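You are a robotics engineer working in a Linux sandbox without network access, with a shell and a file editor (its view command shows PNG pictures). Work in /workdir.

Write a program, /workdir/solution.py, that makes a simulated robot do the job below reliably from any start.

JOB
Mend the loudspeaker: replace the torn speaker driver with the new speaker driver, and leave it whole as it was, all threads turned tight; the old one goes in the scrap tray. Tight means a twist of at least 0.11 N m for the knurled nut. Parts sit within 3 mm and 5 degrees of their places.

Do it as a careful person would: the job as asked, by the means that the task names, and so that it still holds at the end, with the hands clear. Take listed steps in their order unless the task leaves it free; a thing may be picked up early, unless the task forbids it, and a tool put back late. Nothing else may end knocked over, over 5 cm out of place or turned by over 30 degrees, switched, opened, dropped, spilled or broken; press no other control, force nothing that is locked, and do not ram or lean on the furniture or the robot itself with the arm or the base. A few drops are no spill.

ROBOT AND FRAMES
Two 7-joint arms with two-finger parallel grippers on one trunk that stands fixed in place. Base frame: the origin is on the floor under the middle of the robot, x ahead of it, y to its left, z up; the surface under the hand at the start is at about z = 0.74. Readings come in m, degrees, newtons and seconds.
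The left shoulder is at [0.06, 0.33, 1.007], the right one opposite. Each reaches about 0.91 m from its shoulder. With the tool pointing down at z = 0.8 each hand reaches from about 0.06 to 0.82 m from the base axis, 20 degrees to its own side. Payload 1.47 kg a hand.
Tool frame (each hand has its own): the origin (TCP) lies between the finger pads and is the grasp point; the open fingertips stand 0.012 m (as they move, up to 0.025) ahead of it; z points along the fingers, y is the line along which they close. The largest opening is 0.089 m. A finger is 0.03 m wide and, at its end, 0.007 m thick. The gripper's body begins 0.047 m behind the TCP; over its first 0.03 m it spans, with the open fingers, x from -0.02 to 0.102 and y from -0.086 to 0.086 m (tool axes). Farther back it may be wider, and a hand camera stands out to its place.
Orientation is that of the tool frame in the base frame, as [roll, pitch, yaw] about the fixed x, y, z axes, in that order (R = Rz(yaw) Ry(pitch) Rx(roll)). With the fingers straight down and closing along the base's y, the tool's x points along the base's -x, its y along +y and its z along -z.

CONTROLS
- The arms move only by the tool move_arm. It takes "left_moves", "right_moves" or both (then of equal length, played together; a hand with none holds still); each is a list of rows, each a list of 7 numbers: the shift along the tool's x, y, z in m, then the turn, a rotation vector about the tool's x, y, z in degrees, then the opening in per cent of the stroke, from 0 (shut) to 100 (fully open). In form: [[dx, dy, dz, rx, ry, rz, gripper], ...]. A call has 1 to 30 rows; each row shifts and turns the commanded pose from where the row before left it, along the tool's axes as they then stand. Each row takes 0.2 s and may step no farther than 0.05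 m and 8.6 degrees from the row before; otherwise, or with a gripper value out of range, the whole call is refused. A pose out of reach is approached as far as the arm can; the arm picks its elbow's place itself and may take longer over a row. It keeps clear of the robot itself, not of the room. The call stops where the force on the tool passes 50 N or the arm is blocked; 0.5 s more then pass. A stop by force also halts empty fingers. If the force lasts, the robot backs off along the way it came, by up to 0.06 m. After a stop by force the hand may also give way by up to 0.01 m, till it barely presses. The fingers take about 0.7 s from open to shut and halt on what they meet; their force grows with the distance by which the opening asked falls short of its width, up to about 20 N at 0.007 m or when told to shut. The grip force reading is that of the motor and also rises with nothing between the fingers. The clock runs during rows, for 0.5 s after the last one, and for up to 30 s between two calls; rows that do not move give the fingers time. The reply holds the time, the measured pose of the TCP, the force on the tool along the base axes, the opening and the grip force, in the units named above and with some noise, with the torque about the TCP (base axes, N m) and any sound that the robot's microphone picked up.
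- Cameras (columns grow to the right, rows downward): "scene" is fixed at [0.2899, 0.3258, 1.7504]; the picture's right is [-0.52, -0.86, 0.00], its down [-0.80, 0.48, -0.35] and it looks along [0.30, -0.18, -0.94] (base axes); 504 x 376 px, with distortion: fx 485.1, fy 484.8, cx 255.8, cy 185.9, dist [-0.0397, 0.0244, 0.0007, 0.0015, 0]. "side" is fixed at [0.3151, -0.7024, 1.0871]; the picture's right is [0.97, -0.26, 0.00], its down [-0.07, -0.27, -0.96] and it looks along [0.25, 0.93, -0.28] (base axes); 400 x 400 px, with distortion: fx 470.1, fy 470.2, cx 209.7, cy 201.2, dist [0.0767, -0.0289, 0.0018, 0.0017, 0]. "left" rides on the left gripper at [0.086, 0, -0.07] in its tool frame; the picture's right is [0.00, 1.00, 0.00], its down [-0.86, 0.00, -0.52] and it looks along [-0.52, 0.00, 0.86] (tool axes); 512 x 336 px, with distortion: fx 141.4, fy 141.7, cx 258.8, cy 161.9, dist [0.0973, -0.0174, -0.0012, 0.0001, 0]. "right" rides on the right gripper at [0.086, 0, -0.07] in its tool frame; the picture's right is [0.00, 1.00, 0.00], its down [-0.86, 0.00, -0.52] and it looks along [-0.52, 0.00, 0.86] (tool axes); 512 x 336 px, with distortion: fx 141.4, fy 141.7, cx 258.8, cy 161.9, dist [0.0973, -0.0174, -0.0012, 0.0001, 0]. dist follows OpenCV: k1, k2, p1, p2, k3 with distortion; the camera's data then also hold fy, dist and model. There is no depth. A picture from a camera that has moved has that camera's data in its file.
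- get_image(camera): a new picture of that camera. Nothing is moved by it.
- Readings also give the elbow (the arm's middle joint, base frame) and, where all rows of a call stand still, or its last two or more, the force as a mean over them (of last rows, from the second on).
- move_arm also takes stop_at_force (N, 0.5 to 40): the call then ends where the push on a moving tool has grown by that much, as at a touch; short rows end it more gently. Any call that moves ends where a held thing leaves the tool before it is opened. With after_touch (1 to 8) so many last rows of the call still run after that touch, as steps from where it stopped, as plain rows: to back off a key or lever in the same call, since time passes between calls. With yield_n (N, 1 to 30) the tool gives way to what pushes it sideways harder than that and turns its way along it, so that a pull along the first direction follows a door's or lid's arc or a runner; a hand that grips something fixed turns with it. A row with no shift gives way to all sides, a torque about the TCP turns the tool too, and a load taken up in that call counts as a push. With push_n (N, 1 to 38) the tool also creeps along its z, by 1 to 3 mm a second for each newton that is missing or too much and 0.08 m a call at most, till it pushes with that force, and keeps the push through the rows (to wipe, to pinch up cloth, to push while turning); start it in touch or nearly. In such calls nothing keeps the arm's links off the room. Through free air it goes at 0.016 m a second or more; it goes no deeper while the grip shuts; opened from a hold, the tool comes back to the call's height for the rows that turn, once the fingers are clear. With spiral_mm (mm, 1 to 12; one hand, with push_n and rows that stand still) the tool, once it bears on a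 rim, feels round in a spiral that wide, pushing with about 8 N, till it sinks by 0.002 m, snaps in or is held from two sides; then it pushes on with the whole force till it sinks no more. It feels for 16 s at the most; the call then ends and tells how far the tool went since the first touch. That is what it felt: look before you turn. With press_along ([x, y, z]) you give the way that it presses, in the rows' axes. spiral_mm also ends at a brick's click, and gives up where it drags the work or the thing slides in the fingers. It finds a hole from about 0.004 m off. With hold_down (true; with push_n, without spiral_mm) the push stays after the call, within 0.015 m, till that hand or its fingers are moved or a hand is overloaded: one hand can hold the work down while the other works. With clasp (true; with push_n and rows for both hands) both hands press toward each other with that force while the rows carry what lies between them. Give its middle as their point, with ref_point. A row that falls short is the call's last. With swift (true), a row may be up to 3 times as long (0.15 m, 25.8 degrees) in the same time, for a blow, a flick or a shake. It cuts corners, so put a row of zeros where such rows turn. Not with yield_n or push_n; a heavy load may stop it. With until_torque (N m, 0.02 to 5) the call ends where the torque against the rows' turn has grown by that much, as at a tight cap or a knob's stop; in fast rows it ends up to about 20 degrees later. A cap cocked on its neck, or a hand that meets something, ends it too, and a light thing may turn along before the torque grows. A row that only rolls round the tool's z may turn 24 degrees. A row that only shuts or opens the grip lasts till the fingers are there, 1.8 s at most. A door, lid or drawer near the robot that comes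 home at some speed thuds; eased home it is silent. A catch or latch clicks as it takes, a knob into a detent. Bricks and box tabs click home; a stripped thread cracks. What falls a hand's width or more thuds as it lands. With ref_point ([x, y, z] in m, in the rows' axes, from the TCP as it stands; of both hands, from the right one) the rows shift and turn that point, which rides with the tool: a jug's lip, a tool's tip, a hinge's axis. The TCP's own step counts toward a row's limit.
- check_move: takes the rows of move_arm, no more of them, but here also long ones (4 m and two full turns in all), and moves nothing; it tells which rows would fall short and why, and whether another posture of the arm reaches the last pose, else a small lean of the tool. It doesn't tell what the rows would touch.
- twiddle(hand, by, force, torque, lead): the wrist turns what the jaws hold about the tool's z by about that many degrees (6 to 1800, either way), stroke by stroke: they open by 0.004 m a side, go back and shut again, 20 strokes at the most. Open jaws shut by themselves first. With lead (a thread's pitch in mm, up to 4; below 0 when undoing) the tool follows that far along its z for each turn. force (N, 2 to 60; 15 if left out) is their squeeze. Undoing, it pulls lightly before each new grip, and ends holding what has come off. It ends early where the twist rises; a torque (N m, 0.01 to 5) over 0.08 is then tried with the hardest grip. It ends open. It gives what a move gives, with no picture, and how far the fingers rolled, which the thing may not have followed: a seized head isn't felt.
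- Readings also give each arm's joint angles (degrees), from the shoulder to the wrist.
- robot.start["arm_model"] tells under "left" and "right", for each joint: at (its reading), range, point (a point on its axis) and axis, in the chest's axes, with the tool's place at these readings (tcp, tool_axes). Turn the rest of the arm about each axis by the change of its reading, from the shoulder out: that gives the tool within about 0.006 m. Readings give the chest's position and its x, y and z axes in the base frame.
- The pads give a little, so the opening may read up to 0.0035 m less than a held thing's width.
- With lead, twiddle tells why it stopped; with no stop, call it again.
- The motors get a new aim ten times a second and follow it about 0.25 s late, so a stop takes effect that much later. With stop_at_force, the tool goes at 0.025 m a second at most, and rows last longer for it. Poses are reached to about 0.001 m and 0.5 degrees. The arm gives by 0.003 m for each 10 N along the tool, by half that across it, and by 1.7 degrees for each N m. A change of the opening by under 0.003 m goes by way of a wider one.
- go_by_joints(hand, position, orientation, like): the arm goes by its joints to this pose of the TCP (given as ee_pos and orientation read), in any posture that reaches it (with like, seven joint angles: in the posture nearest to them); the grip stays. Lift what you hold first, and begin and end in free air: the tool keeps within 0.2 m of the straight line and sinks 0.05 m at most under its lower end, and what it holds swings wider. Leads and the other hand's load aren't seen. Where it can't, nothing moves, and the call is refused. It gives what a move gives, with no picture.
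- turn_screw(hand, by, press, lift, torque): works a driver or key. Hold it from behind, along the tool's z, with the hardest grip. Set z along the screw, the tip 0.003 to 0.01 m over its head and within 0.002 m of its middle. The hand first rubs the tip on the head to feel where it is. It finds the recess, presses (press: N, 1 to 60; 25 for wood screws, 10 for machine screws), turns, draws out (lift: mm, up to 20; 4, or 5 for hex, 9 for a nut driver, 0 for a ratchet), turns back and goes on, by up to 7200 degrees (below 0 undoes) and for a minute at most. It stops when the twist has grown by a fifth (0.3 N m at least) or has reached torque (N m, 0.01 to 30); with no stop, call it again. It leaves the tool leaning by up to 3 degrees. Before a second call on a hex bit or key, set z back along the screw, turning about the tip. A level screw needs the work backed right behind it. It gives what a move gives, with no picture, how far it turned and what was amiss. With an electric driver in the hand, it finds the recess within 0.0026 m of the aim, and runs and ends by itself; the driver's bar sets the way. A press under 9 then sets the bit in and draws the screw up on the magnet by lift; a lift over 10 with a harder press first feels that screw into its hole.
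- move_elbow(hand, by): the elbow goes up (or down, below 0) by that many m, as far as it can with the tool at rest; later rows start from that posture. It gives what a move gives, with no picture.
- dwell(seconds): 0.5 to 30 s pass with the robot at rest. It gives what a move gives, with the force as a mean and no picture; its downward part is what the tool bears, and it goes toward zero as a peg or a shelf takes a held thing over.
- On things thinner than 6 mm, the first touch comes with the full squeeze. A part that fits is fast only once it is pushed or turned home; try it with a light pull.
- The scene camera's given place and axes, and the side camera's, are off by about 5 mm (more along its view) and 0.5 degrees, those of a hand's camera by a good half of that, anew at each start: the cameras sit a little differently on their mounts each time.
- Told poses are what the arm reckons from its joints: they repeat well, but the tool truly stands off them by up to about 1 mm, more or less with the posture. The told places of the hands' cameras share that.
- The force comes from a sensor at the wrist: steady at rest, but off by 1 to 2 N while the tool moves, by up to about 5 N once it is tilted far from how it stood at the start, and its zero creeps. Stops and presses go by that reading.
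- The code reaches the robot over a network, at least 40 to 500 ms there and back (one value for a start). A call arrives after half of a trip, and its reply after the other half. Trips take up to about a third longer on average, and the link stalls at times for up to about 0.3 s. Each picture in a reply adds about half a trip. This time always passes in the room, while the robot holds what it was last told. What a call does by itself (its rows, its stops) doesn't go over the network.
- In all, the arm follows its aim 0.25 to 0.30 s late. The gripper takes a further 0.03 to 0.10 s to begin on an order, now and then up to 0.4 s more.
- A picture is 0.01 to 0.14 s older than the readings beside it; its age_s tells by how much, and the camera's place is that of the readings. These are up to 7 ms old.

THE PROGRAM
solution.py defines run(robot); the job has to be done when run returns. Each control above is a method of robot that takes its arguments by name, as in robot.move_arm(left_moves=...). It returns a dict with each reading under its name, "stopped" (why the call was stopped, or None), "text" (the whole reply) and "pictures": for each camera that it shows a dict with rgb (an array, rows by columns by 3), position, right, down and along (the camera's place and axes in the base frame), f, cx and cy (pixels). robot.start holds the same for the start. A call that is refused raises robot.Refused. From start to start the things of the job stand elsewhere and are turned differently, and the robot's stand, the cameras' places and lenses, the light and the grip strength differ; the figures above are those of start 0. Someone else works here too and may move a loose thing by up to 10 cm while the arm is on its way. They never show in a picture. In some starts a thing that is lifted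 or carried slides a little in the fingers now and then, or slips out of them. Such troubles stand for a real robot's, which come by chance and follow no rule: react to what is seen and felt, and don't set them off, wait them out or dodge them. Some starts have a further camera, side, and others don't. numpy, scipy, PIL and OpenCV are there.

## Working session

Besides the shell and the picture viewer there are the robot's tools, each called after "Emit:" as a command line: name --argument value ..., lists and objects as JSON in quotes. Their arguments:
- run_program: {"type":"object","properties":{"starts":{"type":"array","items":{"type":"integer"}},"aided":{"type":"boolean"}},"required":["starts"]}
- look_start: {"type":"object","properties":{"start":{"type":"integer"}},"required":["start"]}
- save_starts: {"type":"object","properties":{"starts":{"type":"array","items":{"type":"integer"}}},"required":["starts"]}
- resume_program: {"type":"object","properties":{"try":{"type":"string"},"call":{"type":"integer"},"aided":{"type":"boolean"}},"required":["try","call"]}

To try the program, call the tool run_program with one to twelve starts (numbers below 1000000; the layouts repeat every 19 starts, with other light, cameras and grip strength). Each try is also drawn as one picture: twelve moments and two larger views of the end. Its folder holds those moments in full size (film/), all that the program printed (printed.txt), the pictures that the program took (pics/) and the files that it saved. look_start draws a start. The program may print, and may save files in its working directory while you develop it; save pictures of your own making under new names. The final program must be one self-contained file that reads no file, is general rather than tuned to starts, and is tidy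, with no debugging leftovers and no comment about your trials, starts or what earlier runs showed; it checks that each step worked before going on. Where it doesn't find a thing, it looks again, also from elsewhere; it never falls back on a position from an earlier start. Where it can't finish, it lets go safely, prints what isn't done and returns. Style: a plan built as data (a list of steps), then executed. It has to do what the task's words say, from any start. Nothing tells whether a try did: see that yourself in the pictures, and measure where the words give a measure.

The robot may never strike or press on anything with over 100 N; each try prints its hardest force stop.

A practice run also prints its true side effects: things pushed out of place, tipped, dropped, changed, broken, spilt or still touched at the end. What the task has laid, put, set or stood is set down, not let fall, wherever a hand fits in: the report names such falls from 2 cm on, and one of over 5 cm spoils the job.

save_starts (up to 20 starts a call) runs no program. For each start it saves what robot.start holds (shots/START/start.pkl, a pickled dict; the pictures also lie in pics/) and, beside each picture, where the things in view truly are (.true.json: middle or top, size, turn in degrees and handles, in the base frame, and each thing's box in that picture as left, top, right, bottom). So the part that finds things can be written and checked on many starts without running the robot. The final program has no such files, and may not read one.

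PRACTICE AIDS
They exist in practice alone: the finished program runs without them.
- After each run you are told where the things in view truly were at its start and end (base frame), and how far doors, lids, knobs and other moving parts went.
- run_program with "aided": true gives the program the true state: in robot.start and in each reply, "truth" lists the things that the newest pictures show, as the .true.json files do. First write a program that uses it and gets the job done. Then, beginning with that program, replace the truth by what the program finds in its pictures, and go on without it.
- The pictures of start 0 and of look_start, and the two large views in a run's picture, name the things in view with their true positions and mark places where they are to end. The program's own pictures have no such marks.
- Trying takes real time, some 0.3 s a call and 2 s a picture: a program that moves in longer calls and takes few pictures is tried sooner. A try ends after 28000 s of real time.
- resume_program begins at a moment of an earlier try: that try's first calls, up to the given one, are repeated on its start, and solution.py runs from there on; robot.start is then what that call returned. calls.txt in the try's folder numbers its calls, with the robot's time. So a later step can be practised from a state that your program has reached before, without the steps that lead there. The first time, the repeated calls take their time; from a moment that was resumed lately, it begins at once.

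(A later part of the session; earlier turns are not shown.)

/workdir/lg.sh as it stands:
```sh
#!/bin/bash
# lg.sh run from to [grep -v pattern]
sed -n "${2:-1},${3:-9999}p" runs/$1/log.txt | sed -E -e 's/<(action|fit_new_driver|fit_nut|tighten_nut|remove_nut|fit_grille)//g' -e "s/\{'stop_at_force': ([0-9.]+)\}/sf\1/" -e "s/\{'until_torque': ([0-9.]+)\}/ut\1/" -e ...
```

```bash
cd /workdir; n=$(grep -n '===== 5' runs/029_start26/log.txt | head -1| cut -d: -f1); m=$(grep -n '!!!!!' runs/029_start26/log.txt | head -1| cut -d: -f1); ./lg.sh 029_start26 $((m-22)) $((m+40)); grep PIC runs/029_start26/log.txt | tail -12 | cut -c1-420
```

```text
181 318.4 l turn_nut [0.5201,0.212,0.8546] [129.9] F [-2.5,-1.7,0.7] T 0.02 w 0.0136 24.9 
182 322.7 l regrip_nut<turn_nut [0.5209,0.2126,0.8548] [-158.6] F [2.2,0.2,0.8] T -0.01 w 0.014 25.3 
183 325.8 l turn_nut [0.5205,0.2116,0.8552] [129.6] F [0.2,-2.9,2.8] T -0.01 w 0.0136 25.0 
184 330.4 l regrip_nut<turn_nut [0.5199,0.2122,0.854] [-158.5] F [-0.7,-0.8,0.4] T -0.02 w 0.0128 25.1 
185 333.5 l turn_nut [0.5202,0.2121,0.8547] [130.0] F [-2.9,-1.3,1.0] T 0.0 w 0.0128 25.4 
186 337.8 l regrip_nut<turn_nut [0.5207,0.2123,0.8546] [-158.6] F [0.2,0.2,0.1] T -0.01 w 0.014 24.7 
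187 340.8 l turn_nut [0.5205,0.2118,0.8551] [129.8] F [-3.4,-2.0,3.0] T 0.0 w 0.014 24.5 
188 342.1 l load<nut_is_caught [0.5204,0.2118,0.8551] [129.8] F [-2.92,-2.27,2.51] T 0.0 w 0.014 25.4 
189 343.0 l nut_is_caught [0.5204,0.2118,0.8551] [129.7] F [2.1,-3.1,-4.1] T 0.02 w 0.014 24.2 
190 344.2 l load<nut_is_caught [0.5204,0.2118,0.8551] [129.7] F [2.06,-3.23,-4.12] T 0.02 w 0.014 25.3 
191 345.3 l nut_is_caught [0.5204,0.2118,0.8551] [129.6] F [-0.6,-2.3,1.4] T 0.02 w 0.014 25.2 
192 349.6 l regrip_nut<turn_nut [0.5203,0.2123,0.8544] [-158.7] F [-0.1,-0.4,0.2] T -0.01 w 0.0136 24.6 
193 352.6 l turn_nut [0.5203,0.2126,0.8548] [129.5] F [-0.5,-0.8,0.7] T 0.01 w 0.0132 24.9 
194 353.9 l load<nut_is_caught [0.5203,0.2126,0.8548] [129.3] F [-0.32,-0.8,0.58] T 0.0 w 0.0132 24.9 
195 354.8 l nut_is_caught [0.52,0.2127,0.8569] [129.3] F [0.0,-0.7,0.4] T 0.01 w 0.0132 24.8 
196 356.0 l load<nut_is_caught [0.52,0.2126,0.8568] [129.3] F [-0.17,-0.83,0.42] T 0.01 w 0.0132 24.8 
197 357.2 l load<nut_is_caught [0.52,0.2126,0.8568] [129.3] F [-0.22,-0.8,0.25] T 0.01 w 0.0132 24.7 
198 358.2 l nut_is_caught [0.5203,0.2127,0.86] [129.3] F [0.0,-0.9,0.3] T 0.01 w 0.0132 24.6 
199 359.5 l load<nut_is_caught [0.5202,0.2127,0.8598] [129.3] F [-0.03,-0.72,0.33] T 0.0 w 0.0132 24.8 
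200 360.8 l rise<park_nut [0.5199,0.2127,0.8667] [129.3] F [0.1,-0.7,0.1] T 0.01 w 0.0132 24.7 
201 362.8 l glide<park_nut [0.5201,0.2124,0.8665] [-34.3] F [-0.5,-0.6,0.1] T 0.0 w 0.0132 25.4 
202 364.3 l glide<park_nut [0.5153,0.2495,0.8661] [-30.2] F [0.0,-0.6,0.6] T 0.01 w 0.0024 2.3 
!!!!! Setback('the nut is not in the fingers')
203 365.3 l look<dev_pics [0.5153,0.249,0.8659] [-30.3] F [-0.01,-0.47,0.53] T 0.0 w 0.0 20.0 row 1 the held thing left the tool 
204 PIC 20 left look<dev_pics
205 PIC 21 scene dev_pics<carry_out

206 366.8 l fingers<empty_hands<recover [0.5153,0.249,0.8659] [-30.3] F [0.09,-0.47,0.59] T 0.01 w 0.012 0.1 
207 367.9 l rise<empty_hands<recover [0.5144,0.2492,0.9106] [-30.3] F [-0.1,-0.6,-0.2] T 0.01 w 0.012 0.0 
208 368.9 l glide<hover<spot [0.5312,0.2777,0.9659] [-29.9] F [0.0,-0.6,0.7] T 0.0 w 0.012 0.1 
209 369.8 l travel<hover<spot [0.5313,0.2778,0.9659] [-29.9] F [0.1,-0.4,0.3] T 0.0 w 0.012 0.1 
210 370.7 l look<glance<spot [0.5312,0.2777,0.9659] [-29.9] F [0.13,-0.48,0.43] T 0.0 w 0.012 0.1 
211 PIC 22 left look<glance<spot
 search cabinet [ 0.566 0.2577 0.815 -119.9646] 0.87
 refine cabinet [ 0.5658 0.2573 0.8147 -120.0174] tilt 0.0 share 0.95
===== 5 take nut 3 off after call 211
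212 372.0 l fingers<straddle_nut [0.5312,0.2777,0.9659] [-29.9] F [0.04,-0.39,0.56] T 0.0 w 0.022 0.1 
213 374.0 l glide<hover<over_cabinet [0.5313,0.2774,0.9656] [-150.6] F [0.0,-0.9,0.2] T 0.0 w 0.022 0.0 
214 375.2 l glide<hover<over_cabinet [0.5198,0.2118,0.8855] [-158.4] F [-0.3,-1.2,0.3] T 0.0 w 0.022 0.1 
215 376.1 l look<over_cabinet<straddle_nut [0.5197,0.2117,0.8858] [-158.3] F [0.22,-0.88,0.18] T 0.01 w 0.022 0.0 
216 PIC 23 left look<over_cabinet<straddle_nut
 refine cabinet [ 0.5658 0.2578 0.815 -119.9693] tilt 0.0 share 0.99
217 377.2 l glide<straddle_nut [0.5201,0.2125,0.8709] [-158.3] F [0.0,-0.7,0.5] T 0.0 w 0.022 0.2 
218 379.2 l lower<straddle_nut sf3.0 [0.5204,0.2124,0.8547] [-158.3] F [-0.1,-0.6,0.6] T 0.0 w 0.022 0.0 
219 380.2 l regrip_nut<turn_nut [0.5205,0.2124,0.8547] [-158.3] F [-0.29,-0.88,0.62] T 0.01 w 0.0 20.6 
!!!!! Setback('the nut is not in the fingers')
220 381.1 l look<dev_pics [0.5205,0.2124,0.8547] [-158.3] F [-0.3,-0.83,0.52] T 0.01 w 0.0 20.2 
221 PIC 24 left look<dev_pics
222 PIC 25 scene dev_pics<carry_out

223 382.7 l fingers<empty_hands<recover [0.5205,0.2124,0.8547] [-158.3] F [-0.3,-0.83,0.54] T 0.0 w 0.012 0.0 
224 383.8 l rise<empty_hands<recover [0.5202,0.2122,0.91] [-158.3] F [-0.2,-0.3,0.1] T 0.0 w 0.012 0.0 
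225 384.6 l rise<hover<spot [0.5206,0.2121,0.9107] [-158.3] F [-0.45,-0.57,0.41] T 0.0 w 0.012 0.1 
226 386.5 l glide<hover<spot [0.5209,0.2125,0.9106] [-37.8] F [-0.1,-0.9,0.5] T 0.01 w 0.012 0.0 
227 387.7 l glide<hover<spot [0.5305,0.2774,0.965] [-30.1] F [0.0,-0.8,-0.1] T 0.01 w 0.012 0.0 
228 388.7 l travel<hover<spot [0.5306,0.2775,0.9661] [-30.1] F [-0.3,-0.7,0.4] T 0.01 w 0.012 0.0 
229 389.5 l look<glance<spot [0.5306,0.2775,0.9661] [-30.1] F [-0.28,-0.98,0.42] T 0.01 w 0.012 0.0 
230 PIC 26 left look<glance<spot
 search cabinet [ 0.5658 0.2578 0.815 -119.9693] 0.89
 refine cabinet [ 0.5655 0.2574 0.8146 -119.9538] tilt 0.0 share 0.96
===== 5 take nut 3 off after call 230
231 390.9 l fingers<straddle_nut [0.5305,0.2775,0.9661] [-30.1] F [-0.27,-0.94,0.45] T 0.01 w 0.022 0.2 
232 392.7 l glide<hover<over_cabinet [0.5314,0.2773,0.9654] [-150.5] F [-0.5,-0.5,0.9] T 0.0 w 0.022 0.0 
211 PIC 22 left look<glance<spot cabinet:[([0.55,0.23,0.783],-120.0,0)] new:[([0.753,0.416,0.761],136.0,0)] nut:[([0.548,0.305,0.823],-145.0,0),([0.611,0.302,0.826],-120.0,0),([0.516,0.252,0.823],-143.0,0),([0.584,0.209,0.823],-127.0,0)] grille:[([0.51,0.467,0.753],-100.0,0)] torn:[([0.566,0.257,0.806],-120.0,0)]
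216 PIC 23 left look<over_cabinet<straddle_nut cabinet:[([0.55,0.23,0.783],-120.0,0)] new:[([0.753,0.416,0.761],136.0,0)] nut:[([0.548,0.305,0.823],-145.0,0),([0.516,0.252,0.823],-143.0,0),([0.584,0.209,0.823],-127.0,0)] grille:[([0.51,0.467,0.753],-100.0,0)] torn:[([0.566,0.257,0.806],-120.0,0)]
221 PIC 24 left look<dev_pics<action cabinet:[([0.55,0.23,0.783],-120.0,0)] new:[([0.753,0.416,0.761],136.0,0)] nut:[([0.548,0.305,0.823],-145.0,0),([0.516,0.252,0.823],-143.0,0),([0.584,0.209,0.823],-127.0,0)] grille:[([0.51,0.467,0.753],-100.0,0)] torn:[([0.566,0.257,0.806],-120.0,0)]
222 PIC 25 scene dev_pics<action<carry_out cabinet:[([0.55,0.23,0.783],-120.0,0)] new:[([0.753,0.416,0.761],136.0,0)] nut:[([0.548,0.305,0.823],-145.0,0),([0.611,0.302,0.826],-120.0,0),([0.516,0.252,0.823],-143.0,0),([0.584,0.209,0.823],-127.0,0)] grille:[([0.51,0.467,0.753],-100.0,0)] torn:[([0.566,0.257,0.806],-120.0,0)]
230 PIC 26 left look<glance<spot cabinet:[([0.55,0.23,0.783],-120.0,0)] new:[([0.753,0.416,0.761],136.0,0)] nut:[([0.548,0.305,0.823],-145.0,0),([0.611,0.302,0.826],-120.0,0),([0.516,0.252,0.823],-143.0,0),([0.584,0.209,0.823],-127.0,0)] grille:[([0.51,0.467,0.753],-100.0,0)] torn:[([0.566,0.257,0.806],-120.0,0)]
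235 PIC 27 left look<over_cabinet<straddle_nut cabinet:[([0.55,0.23,0.783],-120.0,0)] new:[([0.753,0.416,0.761],136.0,0)] nut:[([0.548,0.305,0.823],-145.0,0),([0.611,0.302,0.826],-120.0,0),([0.516,0.252,0.823],-143.0,0)] grille:[([0.51,0.467,0.753],-100.0,0)] torn:[([0.566,0.257,0.806],-120.0,0)]
240 PIC 28 left look<dev_pics<action cabinet:[([0.55,0.23,0.783],-120.0,0)] new:[([0.753,0.416,0.761],136.0,0)] nut:[([0.548,0.305,0.823],-145.0,0),([0.611,0.302,0.826],-120.0,0),([0.516,0.252,0.823],-143.0,0),([0.584,0.209,0.823],-127.0,0)] grille:[([0.51,0.467,0.753],-100.0,0)] torn:[([0.566,0.257,0.806],-120.0,0)]
241 PIC 29 scene dev_pics<action<carry_out cabinet:[([0.55,0.23,0.783],-120.0,0)] new:[([0.753,0.416,0.761],136.0,0)] nut:[([0.548,0.305,0.823],-145.0,0),([0.611,0.302,0.826],-120.0,0),([0.516,0.252,0.823],-143.0,0),([0.584,0.209,0.823],-127.0,0)] grille:[([0.51,0.467,0.753],-100.0,0)] torn:[([0.566,0.257,0.806],-120.0,0)]
248 PIC 30 left look<glance<spot cabinet:[([0.55,0.23,0.783],-120.0,0)] new:[([0.753,0.416,0.761],136.0,0)] nut:[([0.548,0.305,0.823],-145.0,0),([0.611,0.302,0.826],-120.0,0),([0.516,0.252,0.823],-143.0,0),([0.584,0.209,0.823],-127.0,0)] grille:[([0.51,0.467,0.753],-100.0,0)] torn:[([0.566,0.257,0.806],-120.0,0)]
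253 PIC 31 left look<over_cabinet<straddle_nut cabinet:[([0.55,0.23,0.783],-120.0,0)] new:[([0.753,0.416,0.761],136.0,0)] nut:[([0.548,0.305,0.823],-145.0,0),([0.611,0.302,0.826],-120.0,0),([0.516,0.252,0.823],-143.0,0)] grille:[([0.51,0.467,0.753],-100.0,0)] torn:[([0.566,0.257,0.806],-120.0,0)]
258 PIC 32 left look<dev_pics<action cabinet:[([0.55,0.23,0.783],-120.0,0)] new:[([0.753,0.416,0.761],136.0,0)] nut:[([0.548,0.305,0.823],-145.0,0),([0.611,0.302,0.826],-120.0,0),([0.516,0.252,0.823],-143.0,0),([0.584,0.209,0.823],-127.0,0)] grille:[([0.51,0.467,0.753],-100.0,0)] torn:[([0.566,0.257,0.806],-120.0,0)]
259 PIC 33 scene dev_pics<action<carry_out cabinet:[([0.55,0.23,0.783],-120.0,0)] new:[([0.753,0.416,0.761],136.0,0)] nut:[([0.548,0.305,0.823],-145.0,0),([0.611,0.302,0.826],-120.0,0),([0.516,0.252,0.823],-143.0,0),([0.584,0.209,0.823],-127.0,0)] grille:[([0.51,0.467,0.753],-100.0,0)] torn:[([0.566,0.257,0.806],-120.0,0)]
```

```bash
cd /workdir; m=$(grep -n '!!!!!' runs/029_start30/log.txt | head -1| cut -d: -f1); ./lg.sh 029_start30 $((m-22)) $((m+60)); grep PIC runs/029_start30/log.txt | tail -22 | grep -o "^[0-9]* PIC [0-9]* [a-z]*\|grille:[^ ]*" | paste -s | cut -c1-2000
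```

```text
41 70.8 l glide<hover<calibrate [0.6554,0.0724,0.9307] [111.4] F [-0.5,0.3,0.4] T -0.01 w 0.0888 0.0 
42 71.9 l look<calibrate<get_bearings [0.6556,0.0727,0.9309] [111.4] F [-0.03,-0.24,0.13] T 0.0 w 0.0888 0.0 
43 PIC 9 left look<calibrate<get_bearings
 refine cabinet [ 0.654 0.0734 0.815 -55.0091] tilt 0.0 share 0.78 mount [ 0.0016 -0.0004 0.0009 0.0028 -0.0008 0. ]
===== 1 take the grille off after call 43
44 74.0 l fingers<take<remove_grille [0.6556,0.0727,0.9308] [111.4] F [-0.04,-0.22,0.1] T 0.0 w 0.0829 0.1 
45 75.7 l glide<hover<spot [0.6557,0.0728,0.9306] [38.0] F [0.3,-0.4,0.4] T 0.0 w 0.0829 0.0 
46 77.0 l glide<hover<spot [0.621,0.0504,0.9652] [35.1] F [0.1,0.1,0.3] T 0.0 w 0.0829 0.2 
47 78.1 l look<glance<spot [0.6213,0.05,0.9653] [35.1] F [0.19,-0.29,0.24] T 0.0 w 0.0829 0.1 
48 PIC 10 left look<glance<spot
 search grille [ 0.66 0.0704 0.815 -63.0091] 0.59
 refine grille [ 0.6542 0.0739 0.8149 -54.9671] tilt 0.0 share 0.64
49 80.3 l glide<hover<take [0.6211,0.0513,0.9651] [-58.2] F [0.0,-0.5,0.1] T 0.01 w 0.0829 0.0 
50 82.6 l glide<hover<take [0.6544,0.0742,0.8914] [-55.2] F [-0.4,-0.3,-0.3] T 0.0 w 0.0829 0.1 
51 84.5 l look<take<remove_grille [0.6542,0.0742,0.8908] [-55.2] F [0.08,-0.18,0.1] T 0.0 w 0.0829 0.0 
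52 PIC 11 left look<take<remove_grille
 refine grille [ 0.6541 0.0733 0.8152 -55.098 ] tilt 0.0 share 0.98
53 86.1 l glide<take<remove_grille [0.6545,0.074,0.8771] [-55.2] F [0.1,-0.3,0.2] T 0.0 w 0.0829 0.1 
54 88.5 l lower<take<remove_grille sf4.0 [0.6543,0.0737,0.8415] [-55.2] F [0.2,0.0,0.2] T 0.01 w 0.0829 0.1 
55 90.5 l fingers<take<remove_grille [0.654,0.0734,0.842] [-55.2] F [-0.15,-0.27,0.58] T -0.01 w 0.0588 27.6 
56 92.2 l rise<take<remove_grille [0.6535,0.0738,0.8565] [-55.2] F [-0.1,0.0,-0.5] T -0.01 w 0.0588 27.4 ['heard: pop']
57 94.4 l rise<carry<set_down [0.6537,0.0736,0.9107] [-55.2] F [-0.1,-0.2,0.1] T 0.0 w 0.0 21.0 row 2 the held thing left the tool 
!!!!! Setback('the grille is not in the fingers')
58 95.5 l look<dev_pics [0.6537,0.0735,0.9106] [-55.2] F [-0.01,-0.21,0.1] T 0.0 w 0.0 20.9 
59 PIC 12 left look<dev_pics
60 PIC 13 scene dev_pics<carry_out

61 97.8 l fingers<empty_hands<recover [0.6537,0.0735,0.9106] [-55.2] F [0.02,-0.15,0.15] T 0.0 w 0.0118 0.0 
62 98.9 l rise<empty_hands<recover [0.6537,0.0735,0.9106] [-55.2] F [0.01,-0.18,0.1] T 0.0 w 0.0118 0.0 
63 100.6 l glide<hover<spot [0.6541,0.0734,0.9103] [38.3] F [0.5,-0.3,0.2] T 0.0 w 0.0118 0.0 
64 102.0 l glide<hover<spot [0.6207,0.0502,0.9659] [35.0] F [-0.2,-0.7,0.6] T -0.01 w 0.0118 0.1 
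65 103.1 l travel<hover<spot [0.6212,0.0507,0.9656] [34.8] F [0.0,-0.1,0.1] T 0.0 w 0.0118 0.0 
66 104.2 l look<glance<spot [0.6212,0.0507,0.9656] [34.8] F [-0.07,-0.17,0.13] T 0.0 w 0.0118 0.0 
67 PIC 14 left look<glance<spot
 search cabinet [ 0.654 0.0734 0.815 -55.0091] 0.48
 refine cabinet [ 0.6539 0.0739 0.8146 -54.9892] tilt 0.0 share 0.65
===== 1 take the grille off after call 67
68 106.7 l fingers<take<remove_grille [0.6212,0.0507,0.9656] [34.8] F [-0.11,-0.23,0.1] T 0.0 w 0.0829 0.0 
69 107.8 l look<glance<spot [0.6212,0.0507,0.9656] [34.8] F [-0.13,-0.25,0.09] T 0.01 w 0.0829 0.0 
70 PIC 15 left look<glance<spot
 search grille [ 0.6419 0.0645 0.815 -51.098 ] 0.72
 refine grille [ 0.6428 0.0604 0.8167 -48.9595] tilt 0.0 share 0.44
71 110.2 l glide<hover<take [0.6212,0.0504,0.9657] [-50.8] F [0.1,-0.6,0.1] T -0.01 w 0.0829 0.0 
72 111.7 l glide<hover<take [0.6427,0.0603,0.8901] [-49.1] F [0.1,-0.4,0.1] T 0.0 w 0.0829 0.1 
73 112.7 l look<take<remove_grille [0.6426,0.0604,0.8909] [-49.1] F [-0.01,-0.31,0.16] T 0.0 w 0.0829 0.1 
74 PIC 16 left look<take<remove_grille
 refine grille [ 0.6423 0.0591 0.8175 -49.1447] tilt 0.0 share 0.55
75 114.3 l glide<take<remove_grille [0.6421,0.0591,0.8774] [-49.1] F [0.3,-0.5,0.4] T 0.0 w 0.0829 0.0 
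76 116.8 l lower<take<remove_grille sf4.0 [0.642,0.0594,0.8418] [-49.1] F [-0.2,-0.5,0.1] T 0.0 w 0.0829 0.1 
77 118.8 l fingers<take<remove_grille [0.6445,0.0602,0.8481] [-49.1] F [0.49,1.23,5.81] T -0.04 w 0.0644 27.8 
!!!!! Setback('the grille is not in the fingers')
78 119.9 l look<dev_pics [0.6445,0.0602,0.8481] [-49.1] F [1.02,1.37,6.76] T 0.02 w 0.0644 28.2 
79 PIC 17 left look<dev_pics
80 PIC 18 scene dev_pics<carry_out

81 122.4 l rise<carry<set_down [0.6427,0.0598,0.905] [-49.1] F [0.0,-0.7,-0.3] T 0.01 w 0.0644 27.8 
82 123.9 l rise<carry<set_down [0.6426,0.0598,0.91] [-49.1] F [-0.1,-0.1,-0.8] T 0.0 w 0.0644 27.5 
83 129.4 l lower<give_up sf3.0 [0.6432,0.0593,0.8486] [-49.1] F [0.1,-0.3,0.3] T 0.01 w 0.0644 28.2 row 23 TOUCH 
84 130.7 l fingers<give_up [0.6432,0.0593,0.8487] [-49.1] F [0.07,-0.38,0.13] T 0.0 w 0.077 0.0 
85 132.6 l rise<rest<give_up [0.6427,0.0601,1.0305] [-49.1] F [0.2,-0.2,0.1] T 0.0 w 0.077 0.1 
86 135.2 l travel<rest<give_up [0.2496,0.55,1.0802] [-0.1] F [-0.1,-0.2,0.3] T 0.01 w 0.077 0.0 
5 PIC 1 right	grille:[([0.654,0.074,0.828],-55.0,0)]	9 PIC 2 left	grille:[([0.654,0.074,0.828],-55.0,0)]	12 PIC 3 left	grille:[([0.654,0.074,0.828],-55.0,0)]	14 PIC 4 scene	grille:[([0.654,0.074,0.828],-55.0,0)]	19 PIC 5 left	grille:[([0.654,0.074,0.828],-55.0,0)]	30 PIC 6 left	grille:[([0.654,0.074,0.828],-55.0,0)]	34 PIC 7 left	grille:[([0.654,0.074,0.828],-55.0,0)]	39 PIC 8 left	grille:[([0.654,0.074,0.828],-55.0,0)]	43 PIC 9 left	grille:[([0.654,0.074,0.828],-55.0,0)]	48 PIC 10 left	grille:[([0.654,0.074,0.828],-55.0,0)]	52 PIC 11 left	grille:[([0.654,0.074,0.828],-55.0,0)]	59 PIC 12 left	grille:[([0.643,0.06,0.838],-49.0,21)]	60 PIC 13 scene	grille:[([0.643,0.06,0.838],-49.0,21)]	67 PIC 14 left	grille:[([0.643,0.06,0.838],-49.0,21)]	70 PIC 15 left	grille:[([0.643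,0.06,0.838],-49.0,21)]	74 PIC 16 left	grille:[([0.643,0.06,0.838],-49.0,21)]	79 PIC 17 left	grille:[([0.644,0.061,0.838],-50.0,20)]	80 PIC 18 scene	grille:[([0.644,0.061,0.838],-50.0,20)]
```

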